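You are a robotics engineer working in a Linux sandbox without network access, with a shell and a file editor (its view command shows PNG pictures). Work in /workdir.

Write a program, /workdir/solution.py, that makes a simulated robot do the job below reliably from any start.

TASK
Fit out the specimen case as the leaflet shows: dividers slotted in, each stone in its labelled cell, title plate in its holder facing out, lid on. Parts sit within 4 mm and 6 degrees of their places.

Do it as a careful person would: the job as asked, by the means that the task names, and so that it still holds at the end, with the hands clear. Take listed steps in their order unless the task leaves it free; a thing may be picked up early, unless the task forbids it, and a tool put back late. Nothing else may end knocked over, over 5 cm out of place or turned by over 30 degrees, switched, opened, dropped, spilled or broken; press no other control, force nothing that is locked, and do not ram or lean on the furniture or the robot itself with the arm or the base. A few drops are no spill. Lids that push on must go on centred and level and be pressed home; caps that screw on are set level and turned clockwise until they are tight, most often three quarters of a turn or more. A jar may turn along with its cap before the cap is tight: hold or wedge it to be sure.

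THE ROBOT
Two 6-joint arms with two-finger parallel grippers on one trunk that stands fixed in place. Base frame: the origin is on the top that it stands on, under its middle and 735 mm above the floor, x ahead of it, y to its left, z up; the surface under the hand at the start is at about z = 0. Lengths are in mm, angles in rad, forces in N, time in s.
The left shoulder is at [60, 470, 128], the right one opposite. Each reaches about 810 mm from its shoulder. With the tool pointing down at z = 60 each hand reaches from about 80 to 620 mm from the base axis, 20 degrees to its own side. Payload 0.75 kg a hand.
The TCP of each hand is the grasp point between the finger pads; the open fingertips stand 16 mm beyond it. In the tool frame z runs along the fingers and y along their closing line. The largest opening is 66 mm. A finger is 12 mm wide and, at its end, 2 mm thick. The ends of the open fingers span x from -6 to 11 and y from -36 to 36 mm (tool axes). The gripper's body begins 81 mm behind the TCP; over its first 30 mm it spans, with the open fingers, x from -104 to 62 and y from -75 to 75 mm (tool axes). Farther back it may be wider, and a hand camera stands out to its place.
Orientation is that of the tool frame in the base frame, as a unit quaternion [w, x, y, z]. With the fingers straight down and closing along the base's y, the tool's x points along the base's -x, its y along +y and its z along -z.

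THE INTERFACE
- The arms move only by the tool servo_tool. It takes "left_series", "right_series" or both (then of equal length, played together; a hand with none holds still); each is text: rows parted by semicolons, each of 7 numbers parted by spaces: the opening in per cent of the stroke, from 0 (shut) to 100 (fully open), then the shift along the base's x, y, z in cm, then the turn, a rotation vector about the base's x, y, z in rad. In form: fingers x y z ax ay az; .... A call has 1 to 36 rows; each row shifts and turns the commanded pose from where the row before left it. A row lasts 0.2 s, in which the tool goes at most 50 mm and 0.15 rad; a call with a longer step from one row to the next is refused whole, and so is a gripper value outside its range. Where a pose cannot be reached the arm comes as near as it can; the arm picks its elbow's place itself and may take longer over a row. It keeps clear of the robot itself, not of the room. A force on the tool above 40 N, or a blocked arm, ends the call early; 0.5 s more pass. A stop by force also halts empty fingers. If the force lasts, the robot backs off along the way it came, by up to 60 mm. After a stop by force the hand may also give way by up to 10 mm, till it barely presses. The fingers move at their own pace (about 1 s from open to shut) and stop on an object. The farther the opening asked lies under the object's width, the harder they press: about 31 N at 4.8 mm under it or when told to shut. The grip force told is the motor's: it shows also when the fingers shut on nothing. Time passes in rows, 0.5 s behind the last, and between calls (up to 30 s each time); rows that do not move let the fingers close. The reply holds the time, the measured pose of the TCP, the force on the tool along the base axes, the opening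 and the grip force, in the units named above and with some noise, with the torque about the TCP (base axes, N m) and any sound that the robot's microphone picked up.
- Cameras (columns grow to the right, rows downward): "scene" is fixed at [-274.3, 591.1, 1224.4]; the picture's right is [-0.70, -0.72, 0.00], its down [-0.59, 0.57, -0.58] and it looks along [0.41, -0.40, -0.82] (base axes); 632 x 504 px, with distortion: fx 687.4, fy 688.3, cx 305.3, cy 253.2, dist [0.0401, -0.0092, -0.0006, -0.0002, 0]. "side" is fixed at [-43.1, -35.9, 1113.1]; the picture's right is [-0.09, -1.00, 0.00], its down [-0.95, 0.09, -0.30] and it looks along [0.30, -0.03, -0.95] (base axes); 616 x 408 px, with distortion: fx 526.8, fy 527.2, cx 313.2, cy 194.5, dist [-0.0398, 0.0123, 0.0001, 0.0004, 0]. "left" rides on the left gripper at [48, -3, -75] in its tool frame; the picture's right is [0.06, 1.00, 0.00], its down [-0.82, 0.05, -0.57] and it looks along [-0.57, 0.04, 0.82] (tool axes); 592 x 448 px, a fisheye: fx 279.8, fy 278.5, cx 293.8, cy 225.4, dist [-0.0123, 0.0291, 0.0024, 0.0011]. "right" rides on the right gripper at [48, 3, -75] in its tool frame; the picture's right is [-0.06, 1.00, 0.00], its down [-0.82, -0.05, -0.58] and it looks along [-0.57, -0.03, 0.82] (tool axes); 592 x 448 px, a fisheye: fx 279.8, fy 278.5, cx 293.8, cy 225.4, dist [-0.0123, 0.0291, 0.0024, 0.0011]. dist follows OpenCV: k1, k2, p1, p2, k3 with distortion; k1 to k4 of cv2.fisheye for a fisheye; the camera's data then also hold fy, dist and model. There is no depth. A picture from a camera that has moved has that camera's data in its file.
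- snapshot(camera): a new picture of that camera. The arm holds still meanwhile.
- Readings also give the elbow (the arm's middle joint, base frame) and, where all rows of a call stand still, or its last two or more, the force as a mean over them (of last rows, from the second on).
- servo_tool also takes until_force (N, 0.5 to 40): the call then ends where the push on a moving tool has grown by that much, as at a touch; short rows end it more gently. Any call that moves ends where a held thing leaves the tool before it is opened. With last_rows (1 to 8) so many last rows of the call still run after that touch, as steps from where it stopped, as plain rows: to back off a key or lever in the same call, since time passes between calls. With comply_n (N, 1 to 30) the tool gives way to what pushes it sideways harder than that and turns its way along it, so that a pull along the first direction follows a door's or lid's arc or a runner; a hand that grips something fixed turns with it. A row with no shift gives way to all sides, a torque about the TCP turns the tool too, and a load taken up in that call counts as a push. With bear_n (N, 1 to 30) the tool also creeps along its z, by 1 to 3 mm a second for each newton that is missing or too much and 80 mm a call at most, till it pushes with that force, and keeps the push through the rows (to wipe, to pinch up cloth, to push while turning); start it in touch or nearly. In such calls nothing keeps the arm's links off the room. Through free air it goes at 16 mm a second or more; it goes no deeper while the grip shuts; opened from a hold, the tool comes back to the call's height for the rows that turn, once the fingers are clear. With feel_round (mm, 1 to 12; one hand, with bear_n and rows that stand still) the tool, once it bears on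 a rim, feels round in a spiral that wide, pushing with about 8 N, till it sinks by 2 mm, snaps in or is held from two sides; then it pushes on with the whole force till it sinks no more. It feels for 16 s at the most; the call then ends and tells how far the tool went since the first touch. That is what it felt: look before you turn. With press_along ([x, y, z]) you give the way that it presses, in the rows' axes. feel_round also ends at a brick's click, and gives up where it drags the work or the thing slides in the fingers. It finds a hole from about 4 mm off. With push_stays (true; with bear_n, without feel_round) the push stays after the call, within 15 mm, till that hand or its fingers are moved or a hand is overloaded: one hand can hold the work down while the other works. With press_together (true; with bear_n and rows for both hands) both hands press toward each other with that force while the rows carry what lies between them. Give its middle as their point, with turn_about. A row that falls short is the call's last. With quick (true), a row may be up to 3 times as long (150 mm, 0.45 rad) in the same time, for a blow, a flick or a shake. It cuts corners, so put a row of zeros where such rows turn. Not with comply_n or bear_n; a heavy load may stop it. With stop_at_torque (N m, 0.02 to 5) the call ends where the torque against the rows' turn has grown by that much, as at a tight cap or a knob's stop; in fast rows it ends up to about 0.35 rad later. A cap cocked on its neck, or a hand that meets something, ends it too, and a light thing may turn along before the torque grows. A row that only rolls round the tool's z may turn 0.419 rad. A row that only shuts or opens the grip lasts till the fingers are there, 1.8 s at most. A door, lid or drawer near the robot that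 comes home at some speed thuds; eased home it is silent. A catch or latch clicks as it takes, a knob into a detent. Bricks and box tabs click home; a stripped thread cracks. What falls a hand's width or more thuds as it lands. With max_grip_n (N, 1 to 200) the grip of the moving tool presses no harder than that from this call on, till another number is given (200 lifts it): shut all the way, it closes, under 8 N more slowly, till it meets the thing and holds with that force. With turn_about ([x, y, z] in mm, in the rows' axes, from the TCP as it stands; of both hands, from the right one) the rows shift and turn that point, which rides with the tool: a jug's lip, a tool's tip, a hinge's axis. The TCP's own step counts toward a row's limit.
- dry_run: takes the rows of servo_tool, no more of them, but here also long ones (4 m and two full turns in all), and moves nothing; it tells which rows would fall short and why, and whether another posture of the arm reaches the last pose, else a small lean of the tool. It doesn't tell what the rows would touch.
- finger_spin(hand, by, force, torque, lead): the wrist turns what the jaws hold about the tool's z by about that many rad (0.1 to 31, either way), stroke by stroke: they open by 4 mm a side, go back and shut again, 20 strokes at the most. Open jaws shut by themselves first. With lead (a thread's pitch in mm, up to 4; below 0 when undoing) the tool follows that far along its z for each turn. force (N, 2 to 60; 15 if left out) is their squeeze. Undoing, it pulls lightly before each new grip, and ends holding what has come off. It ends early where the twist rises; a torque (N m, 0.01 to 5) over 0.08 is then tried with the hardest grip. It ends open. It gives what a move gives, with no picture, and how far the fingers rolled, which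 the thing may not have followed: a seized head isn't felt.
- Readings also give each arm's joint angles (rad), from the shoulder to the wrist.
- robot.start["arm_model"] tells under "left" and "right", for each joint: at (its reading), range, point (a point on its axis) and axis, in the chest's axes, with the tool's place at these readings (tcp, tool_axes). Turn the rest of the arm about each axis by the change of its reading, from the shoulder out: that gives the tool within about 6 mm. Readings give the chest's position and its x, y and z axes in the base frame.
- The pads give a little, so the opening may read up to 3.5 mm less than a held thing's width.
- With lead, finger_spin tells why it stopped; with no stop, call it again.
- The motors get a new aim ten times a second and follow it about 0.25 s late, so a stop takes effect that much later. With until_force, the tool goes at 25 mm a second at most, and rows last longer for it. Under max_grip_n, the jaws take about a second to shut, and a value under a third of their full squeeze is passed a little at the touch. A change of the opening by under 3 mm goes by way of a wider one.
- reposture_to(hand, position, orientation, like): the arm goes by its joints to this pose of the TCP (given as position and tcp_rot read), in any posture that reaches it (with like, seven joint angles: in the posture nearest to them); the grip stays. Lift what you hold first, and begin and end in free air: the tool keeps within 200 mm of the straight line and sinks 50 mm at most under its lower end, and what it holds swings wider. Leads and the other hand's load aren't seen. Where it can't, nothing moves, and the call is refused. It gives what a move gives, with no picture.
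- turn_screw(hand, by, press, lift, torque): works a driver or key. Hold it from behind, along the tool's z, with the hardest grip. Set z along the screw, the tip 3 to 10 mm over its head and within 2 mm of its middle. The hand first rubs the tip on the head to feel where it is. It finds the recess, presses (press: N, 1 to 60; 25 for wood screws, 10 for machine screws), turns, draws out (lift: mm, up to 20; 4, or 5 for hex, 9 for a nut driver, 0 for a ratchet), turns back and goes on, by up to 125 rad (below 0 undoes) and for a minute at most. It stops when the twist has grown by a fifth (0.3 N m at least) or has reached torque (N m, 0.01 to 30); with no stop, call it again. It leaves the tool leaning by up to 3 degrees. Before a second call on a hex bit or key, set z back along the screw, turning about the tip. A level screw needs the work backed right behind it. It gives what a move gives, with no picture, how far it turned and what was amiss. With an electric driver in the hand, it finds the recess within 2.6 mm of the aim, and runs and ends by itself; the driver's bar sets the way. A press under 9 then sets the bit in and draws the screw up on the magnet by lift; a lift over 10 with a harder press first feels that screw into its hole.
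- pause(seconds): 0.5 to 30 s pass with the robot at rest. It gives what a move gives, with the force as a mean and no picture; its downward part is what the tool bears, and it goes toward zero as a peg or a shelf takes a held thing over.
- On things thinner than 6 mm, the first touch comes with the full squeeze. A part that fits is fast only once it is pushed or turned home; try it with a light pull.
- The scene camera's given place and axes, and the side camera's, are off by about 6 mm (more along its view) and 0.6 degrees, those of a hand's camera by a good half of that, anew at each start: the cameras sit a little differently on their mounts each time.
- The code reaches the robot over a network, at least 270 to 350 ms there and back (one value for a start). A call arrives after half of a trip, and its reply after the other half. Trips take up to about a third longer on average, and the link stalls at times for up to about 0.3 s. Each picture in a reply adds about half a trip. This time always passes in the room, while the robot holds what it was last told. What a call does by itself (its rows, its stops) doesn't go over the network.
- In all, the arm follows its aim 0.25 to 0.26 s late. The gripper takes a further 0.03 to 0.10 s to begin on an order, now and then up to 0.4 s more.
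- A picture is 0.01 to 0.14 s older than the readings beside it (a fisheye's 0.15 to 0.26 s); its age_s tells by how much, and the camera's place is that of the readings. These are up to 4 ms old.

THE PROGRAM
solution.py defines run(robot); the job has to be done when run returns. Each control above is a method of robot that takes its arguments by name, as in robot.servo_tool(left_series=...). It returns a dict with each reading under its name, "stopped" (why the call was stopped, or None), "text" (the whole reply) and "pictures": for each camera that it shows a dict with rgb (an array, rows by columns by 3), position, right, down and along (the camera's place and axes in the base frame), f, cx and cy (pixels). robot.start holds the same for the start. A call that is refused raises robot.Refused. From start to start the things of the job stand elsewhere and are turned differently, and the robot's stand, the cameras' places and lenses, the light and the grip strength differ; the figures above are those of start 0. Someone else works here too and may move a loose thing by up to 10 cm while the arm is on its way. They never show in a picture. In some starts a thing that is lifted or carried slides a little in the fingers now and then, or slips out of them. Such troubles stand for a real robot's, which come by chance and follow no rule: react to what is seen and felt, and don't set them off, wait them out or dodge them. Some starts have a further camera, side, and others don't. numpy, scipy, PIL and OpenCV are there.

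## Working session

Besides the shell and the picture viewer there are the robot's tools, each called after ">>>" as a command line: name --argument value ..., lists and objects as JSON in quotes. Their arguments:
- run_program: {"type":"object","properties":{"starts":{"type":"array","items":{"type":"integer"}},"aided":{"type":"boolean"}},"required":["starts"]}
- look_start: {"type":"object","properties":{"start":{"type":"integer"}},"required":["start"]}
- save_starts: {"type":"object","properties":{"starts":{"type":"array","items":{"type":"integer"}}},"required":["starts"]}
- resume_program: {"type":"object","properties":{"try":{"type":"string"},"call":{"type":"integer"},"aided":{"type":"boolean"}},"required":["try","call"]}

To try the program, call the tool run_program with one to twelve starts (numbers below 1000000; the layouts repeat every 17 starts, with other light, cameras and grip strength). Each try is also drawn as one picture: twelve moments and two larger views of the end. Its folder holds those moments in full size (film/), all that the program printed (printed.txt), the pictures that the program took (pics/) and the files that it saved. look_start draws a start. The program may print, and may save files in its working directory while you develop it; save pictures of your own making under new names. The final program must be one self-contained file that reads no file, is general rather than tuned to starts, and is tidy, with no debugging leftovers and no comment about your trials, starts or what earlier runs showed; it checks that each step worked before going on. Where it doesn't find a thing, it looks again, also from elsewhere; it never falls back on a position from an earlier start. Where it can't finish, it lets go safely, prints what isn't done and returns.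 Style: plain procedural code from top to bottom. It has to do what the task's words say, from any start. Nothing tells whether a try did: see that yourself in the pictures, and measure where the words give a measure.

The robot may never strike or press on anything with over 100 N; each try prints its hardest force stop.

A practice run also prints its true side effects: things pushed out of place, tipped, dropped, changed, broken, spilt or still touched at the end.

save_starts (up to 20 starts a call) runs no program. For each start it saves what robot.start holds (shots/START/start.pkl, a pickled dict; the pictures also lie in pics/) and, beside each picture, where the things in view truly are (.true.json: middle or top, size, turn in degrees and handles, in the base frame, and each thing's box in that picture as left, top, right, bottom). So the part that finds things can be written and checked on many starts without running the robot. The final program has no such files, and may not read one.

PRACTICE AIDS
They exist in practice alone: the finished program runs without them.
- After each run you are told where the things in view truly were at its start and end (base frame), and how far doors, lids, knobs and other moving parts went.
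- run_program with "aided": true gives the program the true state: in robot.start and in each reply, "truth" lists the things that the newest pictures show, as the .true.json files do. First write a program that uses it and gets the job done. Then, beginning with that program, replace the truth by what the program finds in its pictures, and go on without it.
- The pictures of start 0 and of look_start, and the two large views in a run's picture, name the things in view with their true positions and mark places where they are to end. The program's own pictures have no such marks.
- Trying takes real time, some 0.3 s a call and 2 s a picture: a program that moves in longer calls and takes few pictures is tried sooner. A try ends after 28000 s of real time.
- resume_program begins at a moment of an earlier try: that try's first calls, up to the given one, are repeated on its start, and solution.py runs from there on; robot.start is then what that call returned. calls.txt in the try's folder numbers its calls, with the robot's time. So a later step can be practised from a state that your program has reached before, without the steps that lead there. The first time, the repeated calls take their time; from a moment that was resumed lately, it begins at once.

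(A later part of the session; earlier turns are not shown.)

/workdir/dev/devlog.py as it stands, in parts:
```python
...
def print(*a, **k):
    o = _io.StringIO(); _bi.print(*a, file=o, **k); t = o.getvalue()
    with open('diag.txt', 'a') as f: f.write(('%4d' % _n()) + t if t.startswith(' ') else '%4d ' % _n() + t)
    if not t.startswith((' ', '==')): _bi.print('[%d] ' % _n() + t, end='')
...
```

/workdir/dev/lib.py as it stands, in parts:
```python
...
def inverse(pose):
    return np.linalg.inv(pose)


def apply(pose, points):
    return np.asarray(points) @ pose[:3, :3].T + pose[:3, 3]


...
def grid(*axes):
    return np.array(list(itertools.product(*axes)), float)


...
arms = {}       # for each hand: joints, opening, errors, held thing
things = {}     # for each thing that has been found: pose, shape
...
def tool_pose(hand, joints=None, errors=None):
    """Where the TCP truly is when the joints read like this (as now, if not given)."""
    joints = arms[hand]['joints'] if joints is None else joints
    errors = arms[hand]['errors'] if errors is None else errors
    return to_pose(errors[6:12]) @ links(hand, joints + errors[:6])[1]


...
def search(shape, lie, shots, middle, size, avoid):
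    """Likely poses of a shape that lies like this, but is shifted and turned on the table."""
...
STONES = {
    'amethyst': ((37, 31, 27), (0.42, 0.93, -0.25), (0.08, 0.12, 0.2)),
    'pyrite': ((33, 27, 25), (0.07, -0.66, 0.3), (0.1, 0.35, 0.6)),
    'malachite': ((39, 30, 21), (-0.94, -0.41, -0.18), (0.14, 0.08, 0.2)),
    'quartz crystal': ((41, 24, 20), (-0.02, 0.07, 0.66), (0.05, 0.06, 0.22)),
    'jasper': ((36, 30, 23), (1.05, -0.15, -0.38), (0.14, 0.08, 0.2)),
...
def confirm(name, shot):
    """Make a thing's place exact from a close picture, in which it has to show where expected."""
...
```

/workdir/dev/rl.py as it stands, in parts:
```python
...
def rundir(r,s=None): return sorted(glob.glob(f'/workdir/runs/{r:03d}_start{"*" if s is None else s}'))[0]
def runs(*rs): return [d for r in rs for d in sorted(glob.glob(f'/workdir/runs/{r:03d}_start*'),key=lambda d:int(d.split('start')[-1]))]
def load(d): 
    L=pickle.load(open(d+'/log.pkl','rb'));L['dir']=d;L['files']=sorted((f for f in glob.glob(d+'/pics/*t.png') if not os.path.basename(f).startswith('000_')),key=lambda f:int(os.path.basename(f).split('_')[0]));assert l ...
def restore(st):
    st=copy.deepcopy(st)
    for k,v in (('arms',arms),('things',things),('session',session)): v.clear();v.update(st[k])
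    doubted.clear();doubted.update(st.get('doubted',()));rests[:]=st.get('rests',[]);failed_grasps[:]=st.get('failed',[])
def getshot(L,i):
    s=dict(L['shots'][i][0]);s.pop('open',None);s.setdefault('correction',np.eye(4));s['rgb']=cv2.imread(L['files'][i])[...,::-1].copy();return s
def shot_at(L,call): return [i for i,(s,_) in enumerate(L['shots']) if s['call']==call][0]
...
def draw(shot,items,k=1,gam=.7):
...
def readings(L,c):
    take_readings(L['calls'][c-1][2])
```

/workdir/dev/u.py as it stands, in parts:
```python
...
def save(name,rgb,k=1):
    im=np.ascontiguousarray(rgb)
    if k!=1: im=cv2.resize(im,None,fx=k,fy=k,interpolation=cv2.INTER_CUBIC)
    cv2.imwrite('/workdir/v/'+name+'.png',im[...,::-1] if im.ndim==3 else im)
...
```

View /workdir/v/a.png

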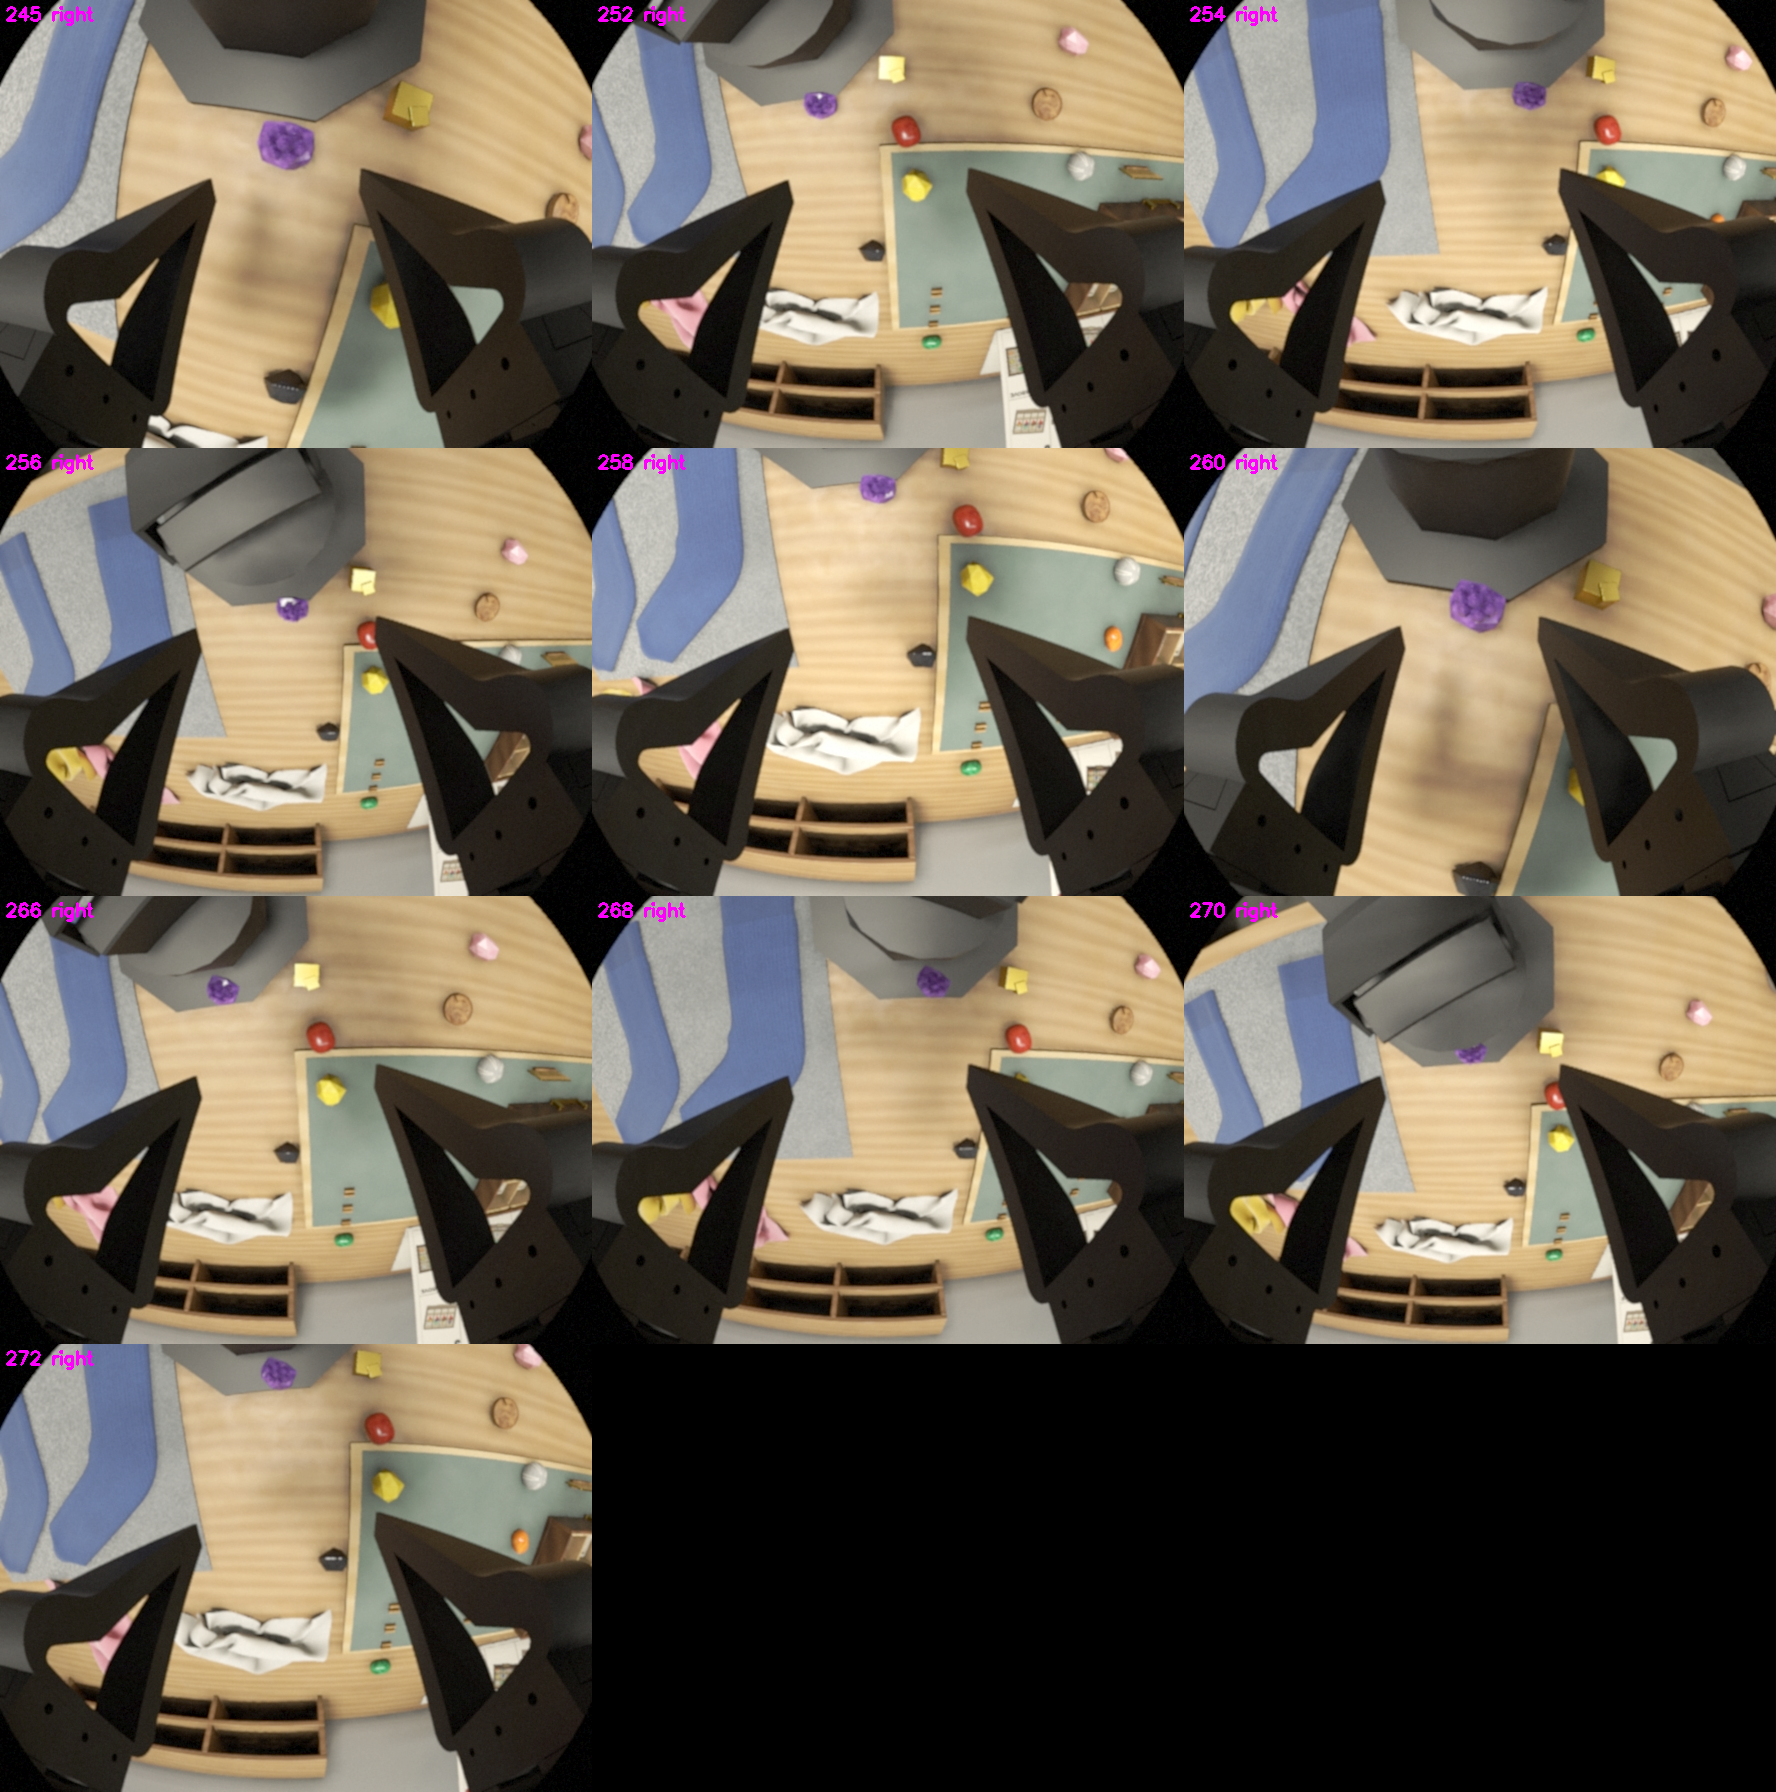

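```bash
cd /workdir/dev; cat > g8.py <<'EOF'
"""stone grasps: tilt, where the stone's middle lies on the pad, outcome"""
from rl import *
import re,sys
rows=[]
for d in runs(*map(int,sys.argv[1:])):
    try: L=load(d)
    except Exception: continue
    lines=open(d+'/diag.txt').read().splitlines()
    for k,l in enumerate(lines):
        m=re.match(r'\s*(\d+)\s+grip (\w+) (.+) ([\d.]+) ([\d.]+)$',l)
        if not m or m[3] not in STONES: continue
        c=int(m[1]);h=m[2];n=m[3]
        i=[j for j,(s,_) in enumerate(L['shots']) if s['call']<=c][-1];restore(L['shots'][i][1]);s=getshot(L,i)
        try:
            import io,contextlib
            with contextlib.redirect_stdout(io.StringIO()): confirm(n,s)
        except Trouble: pass
        for a in arms.values(): a['held']=None
        readings(L,c-1);T=tool_pose(h);p=apply(inverse(T),things[n]['pose'][:3,3])
        bad=[x for x in lines[k+1:k+8] if ('not close' in x or 'slipped' in x) and int(x.split()[0])<=c+4]
        tilt=np.degrees(np.arccos(-T[2,2]))*np.sign(T[2,0])
        w=things[n]['widths']
        rows.append((tilt,p[0]-3.7,16-p[2],float(m[4])-w.min(),bool(bad)))
        if bad or abs(tilt)>15: print(d[-12:],c,n[:8],'tilt %.0f across %.1f deep %.1f y %.1f extra width %.1f'%(tilt,p[0]-3.7,16-p[2],p[1],float(m[4])-w.min()),m[4],m[5],things[n]['pose'][:3,3].round(),bad[0][:70] if bad else '')
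R=np.array(rows)
for lo,hi in ((0,6),(6,18),(18,30),(30,50)):
    s=(abs(R[:,0])>=lo)&(abs(R[:,0])<hi);print(lo,hi,s.sum(),R[s,4].sum())
EOF
OMP_NUM_THREADS=1 python g8.py 16 17 | cut -c1-220
```

```text
016_start100 231 amethyst tilt -24 across -2.9 deep 6.5 y -1.3 extra width -0.0 29.3 27.9 [ 415. -542.   14.] 
016_start100 247 pyrite tilt 24 across 2.1 deep 6.4 y 0.3 extra width -0.0 27.5 22.6 [ 229. -242.   22.] 
016_start100 288 jasper tilt 24 across 2.5 deep 5.9 y -0.6 extra width 0.0 29.4 26.2 [ 395. -457.   20.] 
016_start101 621 pyrite tilt 36 across 2.8 deep 6.0 y -0.5 extra width -0.0 26.6 22.4 [ 146. -353.   12.] 
016_start101 836 quartz c tilt 0 across -1.1 deep 4.7 y -0.0 extra width 0.0 24.6 21.7 [126.   1.  10.]  837 quartz crystal: the quartz crystal has slipped out of the fingers
016_start101 1033 sulphur tilt 24 across 2.5 deep 7.2 y 0.2 extra width -0.0 30.5 29.3 [ 207. -425.   13.] 
016_start101 1201 amethyst tilt 0 across 0.5 deep 7.5 y -0.2 extra width -0.0 29.5 28.5 [187. -30.  14.] 1202 amethyst: the amethyst has slipped out of the fingers
016_start101 1341 malachit tilt -0 across -0.6 deep 5.9 y 1.1 extra width -0.0 29.5 27.7 [ 183. -195.   10.] 1342 malachite: the malachite has slipped out of the fingers
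016_start101 1418 quartz c tilt -36 across -4.2 deep 3.1 y -0.2 extra width 12.3 44.6 41.8 [62. 26. 10.] 
016_start101 1475 jasper tilt 0 across -1.2 deep 7.6 y -0.0 extra width -0.0 28.5 26.6 [ 125. -210.   12.] 1476 jasper: the jasper has slipped out of the fingers
016_start101 1538 ammonite tilt -0 across 0.2 deep 3.5 y 0.6 extra width 0.0 38.5 36.9 [111. -43.   8.] 1539 ammonite: the ammonite has slipped out of the fingers
016_start101 1640 sulphur tilt 24 across 1.9 deep 6.1 y 0.1 extra width 0.0 30.5 28.9 [ 214. -425.   13.] 1642 sulphur: the sulphur has slipped out of the fingers
016_start101 1799 obsidian tilt 24 across 1.3 deep 4.5 y -0.1 extra width 1.6 27.5 25.8 [ 123. -106.   11.] 
016_start101 1835 rose qua tilt 0 across -2.2 deep 8.3 y -0.1 extra width -0.0 28.0 28.9 [ 591. -276.   12.] 1837 rose quartz: the rose quartz has slipped out of the fingers
016_start101 1891 rose qua tilt 24 across 2.7 deep 5.6 y -0.9 extra width 1.0 33.5 30.4 [ 107. -103.   12.] 
016_start101 1922 sea urch tilt 24 across -0.0 deep 3.0 y -1.0 extra width 0.5 33.4 34.6 [ 259. -133.   20.] 
016_start101 1947 carnelia tilt 24 across 2.1 deep 5.1 y 0.5 extra width 0.0 25.6 23.6 [186.  44.  10.] 
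016_start102 261 pyrite tilt -24 across -3.5 deep 5.1 y -0.1 extra width 0.0 26.6 22.0 [ 431. -518.   12.] 
016_start102 311 jasper tilt 36 across 2.4 deep 4.5 y 0.4 extra width -0.0 29.5 26.2 [ 297. -397.   20.] 
016_start102 324 ammonite tilt 24 across 0.2 deep 4.3 y -0.9 extra width 0.0 38.0 36.4 [ 243. -518.    8.] 
016_start102 366 obsidian tilt -24 across -3.4 deep 5.6 y -0.8 extra width 1.3 27.4 25.5 [ 133. -206.   11.] 
016_start102 378 rose qua tilt 24 across 1.4 deep 5.9 y -0.2 extra width 1.5 30.0 28.3 [ 116. -344.   12.] 
016_start102 391 sea urch tilt 24 across 1.2 deep 6.0 y -0.7 extra width 0.5 36.5 34.6 [ 634. -253.   11.] 
016_start103 265 malachit tilt 24 across 2.0 deep 5.8 y 0.7 extra width -0.0 31.0 27.3 [178. 125.  10.] 
016_start103 322 ammonite tilt -24 across -2.7 deep 4.6 y -0.3 extra width 0.3 39.0 35.9 [ 148. -172.    8.] 
016_start103 393 rose qua tilt 24 across 2.7 deep 5.7 y -0.0 extra width 1.2 29.2 27.7 [  91. -305.   12.] 
016_start104 226 pyrite tilt -36 across -3.9 deep 5.7 y 1.3 extra width 0.0 27.8 22.1 [ 349. -483.   12.]  227 pyrite: the pyrite has slipped out of the fingers
016_start104 251 pyrite tilt -36 across -4.8 deep 5.6 y 0.3 extra width -0.0 27.9 22.1 [ 350. -512.   12.] 
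016_start104 265 malachit tilt -24 across -2.1 deep 5.6 y 0.6 extra width -0.0 29.5 27.7 [ 626. -266.   10.] 
016_start104 303 jasper tilt 0 across -1.7 deep 7.3 y 0.4 extra width -0.0 28.5 26.3 [170.  14.  12.]  305 jasper: the jasper has slipped out of the fingers
016_start104 481 rose qua tilt 24 across 1.6 deep 5.9 y 0.3 extra width 3.9 31.9 30.2 [ 166. -370.   12.] 
016_start105 367 sea urch tilt 24 across 2.2 deep 5.9 y -0.5 extra width 0.5 36.5 34.4 [ 645. -339.   11.] 
016_start106 208 amethyst tilt 36 across 3.8 deep 5.9 y -1.1 extra width 0.0 30.4 28.3 [ 632. -202.   14.]  209 amethyst: the amethyst has slipped out of the fingers
016_start106 241 amethyst tilt -36 across -5.2 deep 6.5 y 0.2 extra width 2.1 32.6 28.1 [ 628. -218.   14.] 
016_start106 252 amethyst tilt -0 across 0.2 deep 7.2 y -0.7 extra width 0.0 29.5 28.3 [151.  65.  14.]  253 amethyst: the amethyst has slipped out of the fingers
016_start106 287 pyrite tilt -36 across -4.3 deep 4.5 y 0.3 extra width -0.0 30.0 22.2 [ 126. -193.   12.] 
016_start106 304 malachit tilt -24 across -3.4 deep 6.5 y 0.2 extra width 0.0 30.5 27.8 [ 679. -309.   10.] 
016_start106 418 obsidian tilt -24 across -2.5 deep 6.1 y 0.0 extra width 0.0 24.9 25.1 [ 632. -257.   11.] 
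016_start106 441 rose qua tilt 24 across 1.7 deep 6.3 y 0.8 extra width -0.0 28.0 26.8 [ 387. -471.   12.] 
016_start108 218 pyrite tilt -0 across -0.4 deep 6.2 y 0.3 extra width -0.0 26.6 0.0 [ 321. -145.   22.]  219 pyrite: the fingers did not close on the pyrite
016_start108 344 sodalite tilt 24 across 1.9 deep 6.4 y 0.1 extra width 0.0 29.5 27.0 [ 324. -210.   22.] 
016_start109 228 pyrite tilt 36 across 2.5 deep 6.3 y 0.2 extra width 1.0 28.5 25.4 [ 194. -355.   12.] 
016_start109 246 malachit tilt -24 across -3.1 deep 4.8 y 0.9 extra width -0.0 30.0 27.6 [ 590. -231.   10.] 
016_start109 479 rose qua tilt 24 across 1.9 deep 6.6 y 0.1 extra width -0.0 28.0 26.7 [ 412. -466.   12.] 
017_start110 239 pyrite tilt -24 across -3.5 deep 5.2 y -0.6 extra width 0.0 27.4 22.3 [ 441. -222.   22.] 
017_start110 268 quartz c tilt -0 across 0.3 deep 5.9 y 0.9 extra width 8.9 43.0 0.0 [ 208. -267.   10.]  269 quartz crystal: the fingers did not close on the quartz crystal
017_start110 299 jasper tilt 24 across 0.8 deep 6.4 y 0.2 extra width 0.0 29.0 26.6 [ 227. -545.   12.] 
017_start110 374 rose qua tilt -24 across -3.7 deep 7.8 y -1.8 extra width -0.0 31.0 29.9 [ 673. -307.   12.] 
017_start111 268 malachit tilt -24 across -2.6 deep 4.0 y 0.5 extra width 0.0 31.9 27.3 [ 214. -289.   14.]  271 malachite: the malachite has slipped out of the fingers
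017_start111 297 malachit tilt -24 across -2.3 deep 5.4 y 0.7 extra width 0.0 30.0 27.6 [ 255. -232.   20.] 
017_start111 347 ammonite tilt 36 across 0.4 deep 4.0 y 0.1 extra width 0.5 38.5 36.0 [ 171. -366.    8.] 
017_start111 374 sulphur tilt -24 across -3.1 deep 6.2 y -1.1 extra width -0.0 30.9 28.5 [177. 130.  13.] 
017_start111 412 rose qua tilt -24 across -3.7 deep 5.5 y -0.4 extra width 0.5 29.0 28.5 [ 641. -274.   12.] 
017_start112 231 pyrite tilt 37 across 2.9 deep 5.8 y 1.0 extra width -0.0 26.5 22.0 [ 184. -340.   12.] 
017_start112 248 malachit tilt -24 across -3.1 deep 5.6 y 0.8 extra width -0.0 29.5 27.6 [190.  61.  10.] 
017_start112 372 rose qua tilt -24 across -3.6 deep 7.2 y -0.1 extra width 0.3 28.8 28.0 [ 354. -470.   12.] 
017_start112 390 sea urch tilt -24 across -2.7 deep 5.2 y -0.6 extra width 0.0 36.5 34.4 [ 630. -232.   11.] 
017_start112 405 carnelia tilt -24 across -3.4 deep 5.0 y 0.3 extra width 0.0 26.1 23.4 [ 663. -286.   10.] 
017_start113 236 malachit tilt -24 across -2.3 deep 4.9 y 1.0 extra width -0.0 30.0 27.5 [244.  75.  20.] 
017_start113 250 quartz c tilt -36 across -3.5 deep 3.3 y 0.9 extra width -0.0 24.5 21.6 [ 625. -207.   10.] 
017_start113 348 obsidian tilt 24 across 0.6 deep 6.1 y 0.5 extra width 3.6 32.7 25.3 [ 145. -356.   11.] 
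017_start113 374 rose qua tilt -24 across -2.7 deep 6.4 y -0.1 extra width 0.8 29.4 27.5 [ 303. -437.   12.] 
017_start114 248 amethyst tilt 36 across 4.2 deep 4.8 y 0.2 extra width 1.4 35.0 32.1 [ 183. -442.   14.]  249 amethyst: the amethyst has slipped out of the fingers
017_start114 262 amethyst tilt 36 across 4.0 deep 4.7 y 0.3 extra width 4.6 35.0 0.0 [ 174. -447.   14.]  263 amethyst: the fingers did not close on the amethyst
017_start114 382 pyrite tilt 36 across 1.6 deep 3.7 y -0.0 extra width 2.7 29.7 26.5 [ 142. -374.   12.] 
017_start114 401 malachit tilt -24 across -3.9 deep 5.3 y 0.2 extra width 0.0 29.5 27.5 [ 587. -319.   10.] 
017_start114 539 rose qua tilt -24 across -4.2 deep 8.2 y 1.6 extra width 0.0 30.0 29.4 [ 101. -174.   12.] 
017_start115 267 malachit tilt -24 across -3.0 deep 5.3 y 1.1 extra width 0.0 30.0 27.7 [ 259. -174.   20.] 
017_start115 283 quartz c tilt -24 across -2.7 deep 5.8 y 0.1 extra width -0.0 25.3 21.4 [181. 178.  10.] 
017_start115 298 jasper tilt 36 across 2.0 deep 5.3 y -0.9 extra width 1.9 29.9 28.1 [ 171. -361.   12.] 
017_start115 414 rose qua tilt -24 across -2.7 deep 5.8 y -0.4 extra width 0.9 29.5 28.1 [ 418. -468.   12.] 
017_start116 235 pyrite tilt -36 across -4.0 deep 5.3 y 1.2 extra width 0.0 26.6 22.0 [ 400. -284.   22.] 
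017_start116 253 malachit tilt -24 across -2.6 deep 4.2 y 0.4 extra width 0.0 29.5 0.0 [143. -32.  10.]  254 malachite: the fingers did not close on the malachite
017_start116 270 malachit tilt -24 across -3.5 deep 6.2 y 1.1 extra width 0.0 30.0 27.6 [175.  36.  10.] 
017_start116 398 rose qua tilt 24 across 1.8 deep 6.4 y -0.3 extra width 0.5 28.5 27.0 [ 286. -451.   12.] 
017_start117 258 amethyst tilt -24 across -2.5 deep 7.3 y 0.3 extra width 0.0 29.9 28.2 [ 412. -548.   14.] 
017_start117 317 jasper tilt -24 across -3.9 deep 6.2 y 0.8 extra width 0.0 32.4 29.4 [ 395. -459.   20.] 
017_start118 223 pyrite tilt 36 across 3.3 deep 5.1 y 0.0 extra width 1.6 29.1 22.0 [ 145. -354.   12.] 
017_start118 238 malachit tilt 24 across 2.8 deep 5.1 y -0.5 extra width 0.0 29.5 27.7 [ 160. -260.   10.] 
017_start118 330 sulphur tilt 24 across 1.3 deep 7.1 y -0.5 extra width 0.6 31.0 0.0 [ 206. -426.   13.]  331 sulphur: the fingers did not close on the sulphur
017_start118 350 sulphur tilt 25 across 1.5 deep 6.9 y -0.3 extra width 3.3 33.2 31.9 [ 169. -390.   13.] 
017_start118 378 rose qua tilt -24 across -2.7 deep 5.5 y -0.2 extra width 1.2 30.2 29.3 [ 591. -275.   12.] 
017_start119 253 pyrite tilt -24 across -3.9 deep 6.3 y 0.8 extra width -0.0 26.9 22.1 [ 430. -517.   12.]  254 pyrite: the pyrite has slipped out of the fingers
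017_start119 281 pyrite tilt -24 across -2.6 deep 6.9 y -0.1 extra width 0.5 27.5 25.6 [ 399. -503.   12.] 
017_start119 328 jasper tilt 36 across 2.8 deep 5.8 y -0.6 extra width 0.0 29.4 26.2 [ 297. -398.   20.] 
017_start119 344 ammonite tilt 24 across 1.3 deep 4.3 y 0.3 extra width 0.5 38.5 36.5 [ 243. -518.    8.] 
017_start119 388 obsidian tilt -24 across -2.1 deep 6.7 y -0.5 extra width 2.3 27.8 25.6 [ 133. -206.   11.] 
017_start119 405 rose qua tilt 24 across 2.8 deep 5.9 y 0.4 extra width 1.5 30.0 28.5 [ 117. -344.   12.] 
017_start119 419 sea urch tilt 24 across 1.7 deep 4.8 y -0.4 extra width 1.0 36.5 34.6 [ 634. -253.   11.] 
0 6 258 10.0
6 18 51 0.0
18 30 60 5.0
30 50 19 4.0
```

```bash
cd /workdir/dev; grep -n "for up, limit, swing" ../parts_016/90_steps.py ../parts/90_steps.py; cat > d5.py <<'EOF'
import re,glob,sys
for r in sys.argv[1:]:
    n=dict(long=[0,0],short=[0,0])
    for d in sorted(glob.glob('/workdir/runs/%03d_*'%int(r))):
        name=None;cur=[]
        L=open(d+'/diag.txt').read().splitlines()
        for k,l in enumerate(L):
            m=re.search(r'grip (\w+) (.+ divider)',l)
            if m: name=m[2];hand=m[1]
            if 'grip' in l and not m: name=None
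            if not name: continue
            if ' at 44 ' in l: cur=[];n[name.split()[1]][0]+=1
            if re.search(r' (at 44|at 20|at -2|ends) ',l): cur.append(re.sub(r'\s+',' ',l[l.index('['):]))
            if 'does not go' in l: n[name.split()[1]][1]+=1;print(d[-3:],name[:12],hand[0],*cur)
    print(r,n)
EOF
python d5.py 16 17 | cut -c1-230
```

```text
../parts_016/90_steps.py:227:    for up, limit, swing in ((20, 30, 1.2), (-2, 3.5, 0.8)):
../parts/90_steps.py:229:    for up, limit, swing in ((20, 30, 1.8), (-2, 3.5, 1.1)):
100 first long d l [-0.6 0.4 45. 0.2 0.1 -0.1] [ 0.1 -0.4 18. -0.2 0. -0.1] [32.4 4.1]
100 second short r [ 0.5 -0.9 43.7 -0.3 -0. -0.1] [-0.4 1.3 25.5 0.6 -0.4 0.3] [18.4 33.6]
102 first long d l [ 1.3 -0.3 43. -0.1 -0.2 0. ] [ 3.8 -0.1 34.7 -1. -0.9 0.5] [34.4 33.7]
102 second long  l [-0.1 -0.4 45.2 -0.2 0.1 0.1] [ 0.6 -0.1 22.9 -0.2 -0.1 0.1] [ 7.8 38.2]
102 first short  r [ 0.3 0.6 42.2 0.1 0. 0. ] [ 0.4 -0.1 18.5 -0.1 0. -0. ] [18.6 18.9] [-0.9 0.4 4.8 0.1 -0.1 -0. ] [ 3.1 11.6]
103 second short r [-0.2 -0.3 44.2 -0.1 0.1 -0.1] [-0.9 1.4 28.7 0.6 -0.4 0.5] [33.7 23.4]
105 first long d r [ 1.1 0.2 42.9 -0.1 -0. 0.3] [-0.1 -0.2 23.3 -0.2 -0.4 0.1] [30.7 18.6]
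108 first short  r [-1. 0.1 41.9 0. 0.2 -0.1] [-0. -0.1 28.7 -0.2 -0.6 0.1] [27.4 30. ]
16 {'long': [20, 4], 'short': [28, 4]}
110 first long d l [ 0.2 1.1 45. -0.1 0.3 -0.1] [ 0.9 -0.3 24.7 -0.1 -0.2 -0. ] [36.6 14.2]
110 first long d l [ 0.4 -1.1 46.1 -0.2 -0.2 0.2] [-0.6 0.9 14.1 -0. 0.4 0.1] [14.3 14.8] [ 0.2 -1.1 7.5 0. 0.1 0.1] [9.6 4.9]
111 first long d l [ 0. 0.6 44.3 -0. -0. -0.1] [-0.2 0.9 15.7 0.3 0.1 0.1] [15.1 16.5] [ 0.4 -0.2 3.1 -0.1 0.1 0.1] [4.9 0.5]
111 second long  l [-0.2 -0.4 44.4 0.1 -0.2 -0.2] [ 0.8 -0.2 24.8 -0.4 -0.2 -0.1] [36.5 14.8]
115 first long d l [-0.3 -0.8 44.6 -0. -0.1 -0. ] [-0.4 -0. 20.3 -0.1 0.1 -0. ] [33.5 8.6]
117 first long d l [-0.1 -0.2 44.4 -0.1 0.1 -0.1] [ 0.7 0. 21.2 -0. -0.1 0.1] [31.7 11.3]
117 second long  l [-0.1 0.7 44.2 0.1 0.1 0.2] [ 0.3 -0.5 22.7 -0.1 -0.1 -0.2] [24.4 22.3] [ 0.4 -0.2 2.1 -0.2 -0.1 -0.1] [ 3.5 -0.6]
117 second long  l [ 0.4 -0.6 45.2 0. -0.1 -0.2] [ 0.2 -0.2 18.4 -0.1 0. 0.1] [37.6 -0.2]
117 second long  l [ 0.6 -0.4 44.6 -0.2 -0.2 -0.1] [-0.1 -0.3 15.1 0.3 0.1 -0. ] [18.5 11.5] [ 0.2 -0.1 3.4 -0.4 -0.2 -0.1] [4.8 2.6]
119 first long d l [-0.6 -0.1 44.6 0.1 0.1 -0.2] [ 3.2 -0.8 32.4 -0.9 -0.7 -0. ] [29.4 35.7]
119 first long d l [ 0.7 -0.9 44.8 -0.1 -0.3 0.2] [ 0.5 0.2 18.6 -0.1 -0. 0.1] [26. 11.3] [ 0.6 -0.4 2.8 -0.5 -0.2 0.1] [ 6.1 -0.6]
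17 {'long': [31, 11], 'short': [30, 0]}
```

```bash
cd /workdir/dev; python - <<'EOF'
from rl import *
ims=[]
for s,a,b in ((110,262,279),(116,250,263),(118,326,341)):
    L=load(rundir(17,s));cs=[x['call'] for x,_ in L['shots'] if a<=x['call']<=b];print(s,cs)
    for c in cs[:3]:
        i=shot_at(L,c);restore(L['shots'][i][1]);sh=getshot(L,i);im=draw(sh,[],1,.8)[:320,90:500]
        ims.append(cv2.putText(im.copy(),'%d %d %s'%(s,c,sh['hand']),(5,20),0,.6,(255,0,255),2))
u.save('a',u.grid(ims,3))
EOF
cd ../runs; awk '$1>=262 && $1<=284' 017_start110/diag.txt | cut -c1-150;  awk '$1>=250 && $1<=266' 017_start116/diag.txt | cut -c1-150;  awk '$1>=326 && $1<=350' 017_start118/diag.txt | cut -c1-150
```

```text
110 [264, 266, 272, 274, 276, 278]
116 [258, 260, 262]
118 [327, 334, 336, 338, 340]
 264   aligned 0.77 [ 0.2  0.5 -0.   0.  -0.1  0. ]
 264   in case malachite 0.95
 264   seat True 3.4 6.4 [-2.8 -1.8 -0.2  0.1  0.2 -7.6]
 264 == [264] malachite  (cpu 46)
 264   options [(9.5, 'right', 54, False), (12.6, 'right', 54, True), (9.6, 'right', 52, False), (12.8, 'right', 52, True), (12.1, 'right', 43, False)
 266   confirm quartz crystal 4.8
 266   options [(11.4, 'right', 54, False), (14.0, 'right', 54, True), (11.4, 'right', 54, False), (14.0, 'right', 54, True), (12.2, 'right', 43, Fals
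 267   at grasp [-1.   0.9 -0.3 -0.1  0.  -0.2]
 268   grip right quartz crystal 43.0 0.0
 269 quartz crystal: the fingers did not close on the quartz crystal
 278   quartz crystal 1.3 next 8.0/0.0 [ 182. -278.   10.]
 278   options [(3.3, 'right', 48, False), (3.0, 'right', 44, False), (3.8, 'right', 33, False)]
 280   confirm quartz crystal 0.6
 280   options [(4.2, 'right', 54, False), (3.1, 'right', 45, False), (3.6, 'right', 34, False)]
 282   at grasp [-0.8 -0.2  0.8 -0.   0.1  0.2]
 283   grip right quartz crystal 24.9 21.6
 252   at grasp [-0.   0.4  1.3 -0.1 -0.   0.1]
 253   grip left malachite 29.5 0.0
 254 malachite: the fingers did not close on the malachite
 264   malachite 0.4 next 8.0/0.0 [176.  36.  10.]
 264   options [(5.7, 'left', 51, False), (7.0, 'right', 51, False), (8.8, 'left', 51, True), (8.8, 'right', 51, True), (6.1, 'left', 47, False), (7.4
 327   confirm sulphur 0.2
 327   options [(7.0, 'right', 50, False), (10.4, 'right', 50, True), (7.5, 'right', 44, False), (10.9, 'right', 44, True), (20.6, 'right', 39, False)
 329   at grasp [-1.1  0.5 -0.  -0.1 -0.   0. ]
 330   grip right sulphur 31.0 0.0
 331 sulphur: the fingers did not close on the sulphur
 346   sulphur 0.5 next 8.0/0.0 [ 169. -390.   13.]
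 346   options [(10.1, 'right', 50, False), (13.3, 'right', 50, True), (10.6, 'right', 44, False), (13.9, 'right', 44, True)]
 348   confirm sulphur 1.0
 348   options [(10.1, 'right', 50, False), (13.3, 'right', 50, True), (10.5, 'right', 44, False), (13.8, 'right', 44, True)]
 349   at grasp [-0.6 -0.6 -0.  -0.4  0.3 -0.4]
 350   grip right sulphur 33.2 31.9
```

View /workdir/v/a.png

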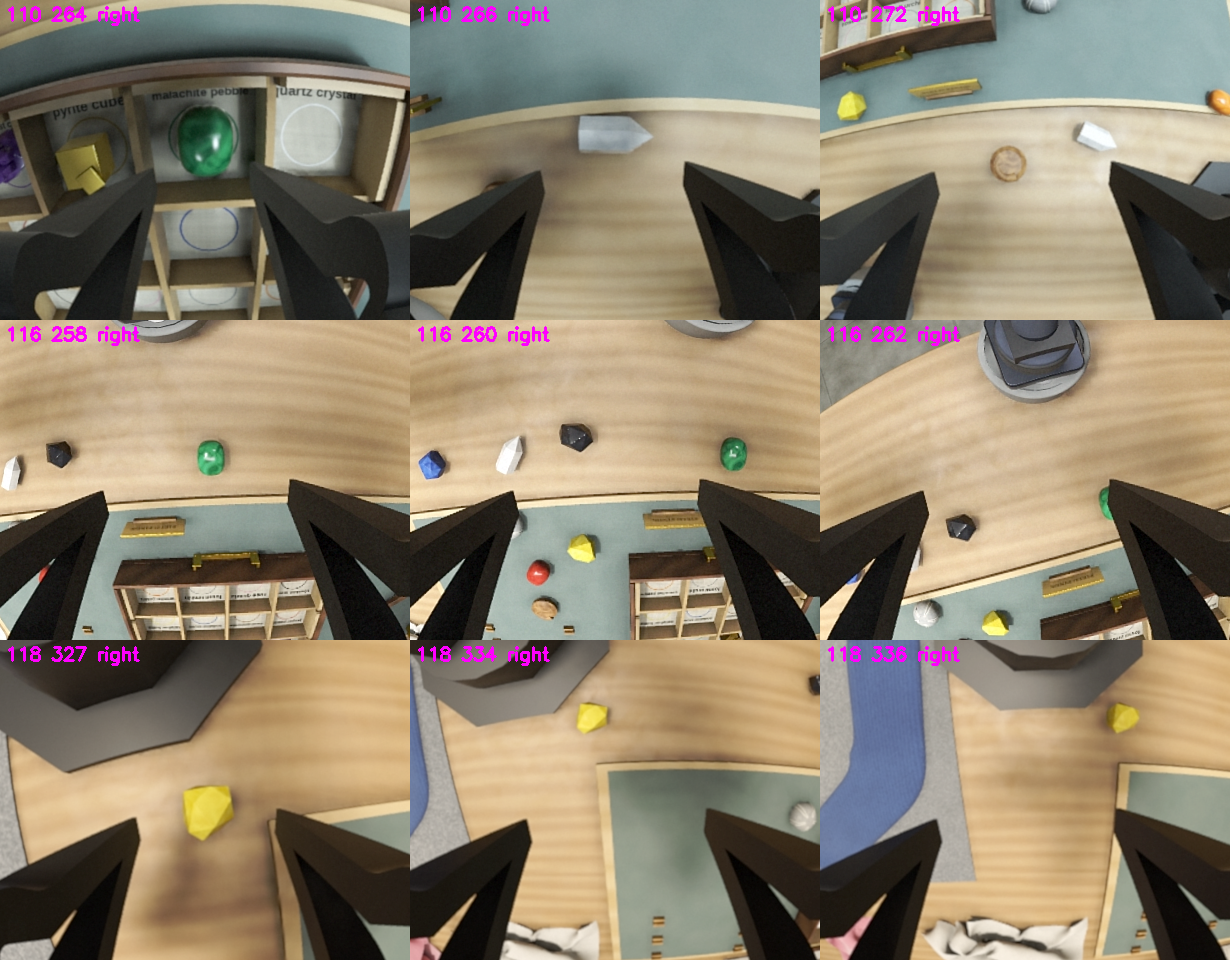

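```bash
cd /workdir/dev; cat > d6.py <<'EOF'
from rl import *
import re,sys
for d in runs(16,17):
    try: L=load(d)
    except Exception: continue
    lines=open(d+'/diag.txt').read().splitlines();name=None
    for k,l in enumerate(lines):
        m=re.search(r'grip (\w+) (.+) [\d.]+ [\d.]+$',l)
        if m: hand,name=m[1],m[2]
        if name and 'long' in name and ' at 20 ' in l:
            c=int(l.split()[0]);e=[x for x in lines[k:k+5] if 'ends' in x]
            if not e: continue
            e=np.array(e[0].split('[')[1].strip(']').split(),float)
            i=shot_at(L,c+1);restore(L['shots'][i][1])
            P=inverse(things['case']['pose'])@things[name]['pose'];T=inverse(things['case']['pose'])@tool_pose(hand)
            if P[1,0]<0: e=e[::-1]
            h=[x for x in lines[k:k+5] if 'held by' in x][0];dx=float(h.split('[')[-1].split()[0])*np.sign(P[1,0])
            print(d[-3:],name[:6],hand[0],'grip y %4.0f tilt %3.0f'%(T[1,3],np.degrees(np.arcsin(T[1,2]))),'ends(-y,+y)',e,'pos x %.1f y %.1f dy %.1f'%(abs(P[0,3])-31,P[1,3],dx),'STUCK' if e.max()>30 else '')
EOF
OMP_NUM_THREADS=1 python d6.py
```

```text
100 first  l grip y    8 tilt -31 ends(-y,+y) [32.4  4.1] pos x 0.1 y -0.4 dy 0.2 STUCK
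100 first  l grip y    9 tilt -24 ends(-y,+y) [16.8 15.9] pos x 0.0 y 0.5 dy 0.3 
100 second l grip y    8 tilt -20 ends(-y,+y) [21.6 20.8] pos x 0.8 y 0.7 dy 0.6 
102 first  l grip y   37 tilt -11 ends(-y,+y) [33.7 34.4] pos x 3.8 y -0.1 dy -0.9 STUCK
102 first  l grip y   38 tilt -11 ends(-y,+y) [29.2 26.5] pos x -0.8 y 0.7 dy -0.1 
102 second l grip y    6 tilt -10 ends(-y,+y) [38.2  7.8] pos x -0.6 y -0.1 dy -0.1 STUCK
102 second l grip y    5 tilt  -3 ends(-y,+y) [21.7 28.7] pos x -0.8 y 0.1 dy 0.5 
103 first  l grip y    8 tilt  -9 ends(-y,+y) [14.6 16.8] pos x 0.0 y 0.6 dy -0.0 
103 second l grip y    4 tilt  -0 ends(-y,+y) [20.  19.4] pos x 0.4 y 0.6 dy 0.2 
104 first  l grip y    6 tilt -10 ends(-y,+y) [23.5 14.3] pos x 0.1 y -0.1 dy 0.5 
104 second l grip y    2 tilt   0 ends(-y,+y) [20.2 19.6] pos x -0.1 y 0.7 dy -0.4 
105 first  r grip y   43 tilt -40 ends(-y,+y) [30.7 18.6] pos x -0.1 y -0.2 dy 0.6 STUCK
105 first  r grip y   44 tilt -38 ends(-y,+y) [21.  22.2] pos x -0.6 y 0.8 dy 0.1 
105 second r grip y   65 tilt -40 ends(-y,+y) [19.4 20. ] pos x 0.4 y 0.4 dy 0.2 
106 first  l grip y    6 tilt -11 ends(-y,+y) [22.2 21.2] pos x 0.0 y -0.2 dy 0.1 
106 second l grip y    3 tilt   0 ends(-y,+y) [17.9 17.1] pos x 0.7 y 0.6 dy 0.2 
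108 first  l grip y   -3 tilt   0 ends(-y,+y) [20.2 20.4] pos x 0.1 y -0.2 dy 0.2 
108 second l grip y   33 tilt   0 ends(-y,+y) [19.8 20.7] pos x -0.2 y -0.1 dy -0.3 
109 first  l grip y   -1 tilt  -0 ends(-y,+y) [19.5 20.1] pos x -0.1 y -0.3 dy 0.1 
109 second l grip y   -1 tilt  -0 ends(-y,+y) [22.2 22. ] pos x -0.1 y 0.6 dy 0.0 
110 first  l grip y   11 tilt -30 ends(-y,+y) [36.6 14.2] pos x 0.9 y -0.3 dy 0.8 STUCK
110 first  l grip y   11 tilt -26 ends(-y,+y) [14.3 14.8] pos x -0.6 y 0.9 dy -0.6 
110 first  l grip y    9 tilt -25 ends(-y,+y) [21.5 18. ] pos x 0.3 y -0.7 dy 0.4 
110 second l grip y   11 tilt -19 ends(-y,+y) [16.3 16.8] pos x 0.3 y 0.8 dy -0.3 
111 first  l grip y    6 tilt -10 ends(-y,+y) [15.1 16.5] pos x -0.2 y 0.9 dy -0.3 
111 first  l grip y    6 tilt -10 ends(-y,+y) [17.7 16.2] pos x -0.3 y 1.0 dy -0.6 
111 second l grip y    3 tilt  -0 ends(-y,+y) [14.8 36.5] pos x -0.8 y -0.2 dy -0.6 STUCK
111 second l grip y    4 tilt  -5 ends(-y,+y) [27.9 14. ] pos x -0.3 y 0.3 dy -0.2 
112 first  l grip y    5 tilt -10 ends(-y,+y) [17.4 18.2] pos x -0.7 y 0.2 dy 0.0 
112 second l grip y    3 tilt  -0 ends(-y,+y) [21.3 21. ] pos x 0.2 y 0.1 dy 0.0 
113 first  l grip y    5 tilt -10 ends(-y,+y) [21.3 21.5] pos x -0.5 y 0.3 dy 0.4 
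113 second l grip y    1 tilt   0 ends(-y,+y) [21.7 21.5] pos x 0.3 y -0.0 dy 0.1 
114 first  l grip y    3 tilt -10 ends(-y,+y) [20.  20.8] pos x -0.3 y 0.6 dy 0.3 
114 second l grip y    1 tilt  -0 ends(-y,+y) [18.7 19.4] pos x -0.7 y 0.0 dy -0.6 
115 first  l grip y    6 tilt -10 ends(-y,+y) [33.5  8.6] pos x -0.4 y -0.0 dy 0.4 STUCK
115 first  l grip y    5 tilt  -4 ends(-y,+y) [14.3 15.5] pos x 0.5 y -0.1 dy 0.2 
115 second l grip y    4 tilt   0 ends(-y,+y) [22.1 21.3] pos x 0.1 y 0.7 dy -0.1 
116 first  l grip y    7 tilt -10 ends(-y,+y) [16.1 16.3] pos x -0.6 y 0.8 dy -0.2 
116 second l grip y    3 tilt  -0 ends(-y,+y) [22.9 21.2] pos x 0.7 y 0.6 dy 0.1 
117 first  l grip y   11 tilt -30 ends(-y,+y) [31.7 11.3] pos x 0.7 y 0.0 dy -0.0 STUCK
117 first  l grip y   11 tilt -25 ends(-y,+y) [26.2 25.7] pos x -0.5 y 0.5 dy 0.4 
117 second l grip y    8 tilt -20 ends(-y,+y) [24.4 22.3] pos x -0.3 y -0.5 dy 0.3 
117 second l grip y    8 tilt -19 ends(-y,+y) [37.6 -0.2] pos x -0.2 y -0.2 dy -0.4 STUCK
117 second l grip y    6 tilt -10 ends(-y,+y) [18.5 11.5] pos x 0.1 y -0.3 dy 0.1 
117 second r grip y   -2 tilt  10 ends(-y,+y) [19.5 18.9] pos x 0.3 y -0.5 dy 0.5 
118 first  l grip y    8 tilt -10 ends(-y,+y) [17.6 19.4] pos x 0.3 y 0.7 dy 0.2 
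118 second l grip y    4 tilt   0 ends(-y,+y) [19.5 18.3] pos x -0.1 y 1.0 dy -0.3 
119 first  l grip y    9 tilt -21 ends(-y,+y) [29.4 35.7] pos x 3.2 y -0.8 dy -0.8 STUCK
119 first  l grip y    9 tilt -21 ends(-y,+y) [26.  11.3] pos x 0.5 y 0.2 dy -0.1 
119 first  l grip y    9 tilt -17 ends(-y,+y) [26.1 22. ] pos x -0.2 y 0.8 dy -0.5 
119 second l grip y   34 tilt  -0 ends(-y,+y) [23.7 18.8] pos x 0.2 y -0.1 dy -0.2 
```

```bash
cd /workdir/dev; cat p3.py; export OMP_NUM_THREADS=1; python p3.py 17; cd ../runs; for d in 017_*; do echo $d $(grep -B1 -E "== .* (title plate|lid) " $d/diag.txt | grep "seat True" | sed 's/  */ /g' | tr '\n' ' '); done
```

```text
from rl import *
import sys
ims=[]
for d in runs(int(sys.argv[1])):
    L=load(d);ms={m[0]:m for m in L['marks']}
    if 'title plate' not in ms: continue
    c=ms['title plate'][1]
    i=[k for k,(s,_) in enumerate(L['shots']) if s['call']<=c][-1];restore(ms['title plate'][2]);s=getshot(L,i)
    try: s=aligned(s)
    except Trouble: pass
    F=things['case']['pose']@shift(-106,0,14)@turn('z',-np.pi/2)@turn('x',-np.pi/2)
    im=plan_view(s,F,(110,64),.2)[0];im=np.uint8(255*(im/255).clip(0,1)**.55)
    for y in (-35,35): cv2.line(im,(int((55+y)*5),0),(int((55+y)*5),25),(255,0,0))
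    for z in (27,17.5): cv2.line(im,(0,int((32-(z-14))*5)),(60,int((32-(z-14))*5)),(255,0,0))
    ims.append(cv2.putText(im,d[-8:]+' %d'%s['call'],(5,310),0,.6,(255,0,255),2))
u.save('a',u.grid(ims,3))
   aligned 0.88 [ 0.2  0.5 -0.3  0.  -0.1  0.1]
   aligned 0.87 [ 0.1  0.4 -0.2 -0.1  0.2 -0.1]
   aligned 0.91 [-0.2  1.5 -0.3 -0.1  0.  -0.2]
   aligned 0.9 [ 0.1  0.6 -0.9  0.   0.  -0.1]
   aligned 0.88 [-0.3  0.3 -0.8 -0.2  0.3 -0.1]
   aligned 0.91 [ 0.2  0.  -0.1  0.   0.  -0. ]
   aligned 0.89 [ 0.2  0.2 -0.6  0.   0.  -0.1]
   aligned 0.89 [-0.3  0.5 -0.1  0.1  0.1 -0. ]
   aligned 0.91 [-0.1 -0.  -0.1  0.  -0.  -0.2]
   aligned 0.88 [-0.   1.4 -0.3  0.1 -0.1  0.1]
017_start110 435 seat True 1.1 1.3 [ 0.3 -0.1 1.1 0.3 0.1 0.2] 452 seat True 1.0 1.6 [-0.7 -0.4 0.7 0.3 0. -0.1]
017_start111 475 seat True 0.7 1.4 [-0.7 -0.2 0.1 -0. 2.8 0. ] 502 seat True 0.3 1.9 [-0. 0. 0.3 -0.3 -0.6 -0.2]
017_start112 438 seat True 0.9 1.2 [ 0.8 -0.4 0.3 -0.3 0.4 0.2] 453 seat True 0.5 2.0 [-0.1 -0.2 0.4 -0.2 -0.7 -0.2]
017_start113 437 seat True 1.1 1.2 [ 0.7 -0.3 0.8 0.2 0.4 0.2] 452 seat True 0.5 2.4 [-0.2 -0.1 0.5 -0.3 -0.7 -0.2]
017_start114 712 seat True 0.8 0.9 [ 0.6 0.1 0.4 -0.1 0.2 -0. ] 730 seat True 0.8 2.5 [-0.6 0.4 0.4 -0.2 -0.6 -0.4]
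017_start115 484 seat True 0.7 0.7 [ 0.6 0.2 0.2 -0. 0.1 0. ] 501 seat True 1.9 3.1 [-1.5 0.9 0.6 -0.2 -0.7 -0.1]
017_start116 466 seat True 1.0 1.2 [ 0.7 0. 0.8 0.5 -0. 0.2] 485 seat True 1.2 1.9 [-1. 0.1 0.5 0.3 -0.3 -0.1]
017_start117 451 seat True 0.5 1.6 [-0. -0. -0.5 -0.5 4.5 -0.1] 470 seat True 0.8 1.8 [ 0.1 -0.1 0.8 0.2 0.2 0.2]
017_start118 446 seat True 1.7 2.0 [-0.3 -0.4 1.7 -0.4 -0.3 -0. ] 465 seat True 0.7 1.2 [-0.1 0.7 0.1 0.1 -0.4 -0.1]
017_start119 464 seat True 0.7 0.9 [ 0.5 -0.3 0.4 -0. 0.4 0.2] 482 seat True 1.1 1.6 [-0.7 -0.2 0.8 0.2 0. 0. ]
```

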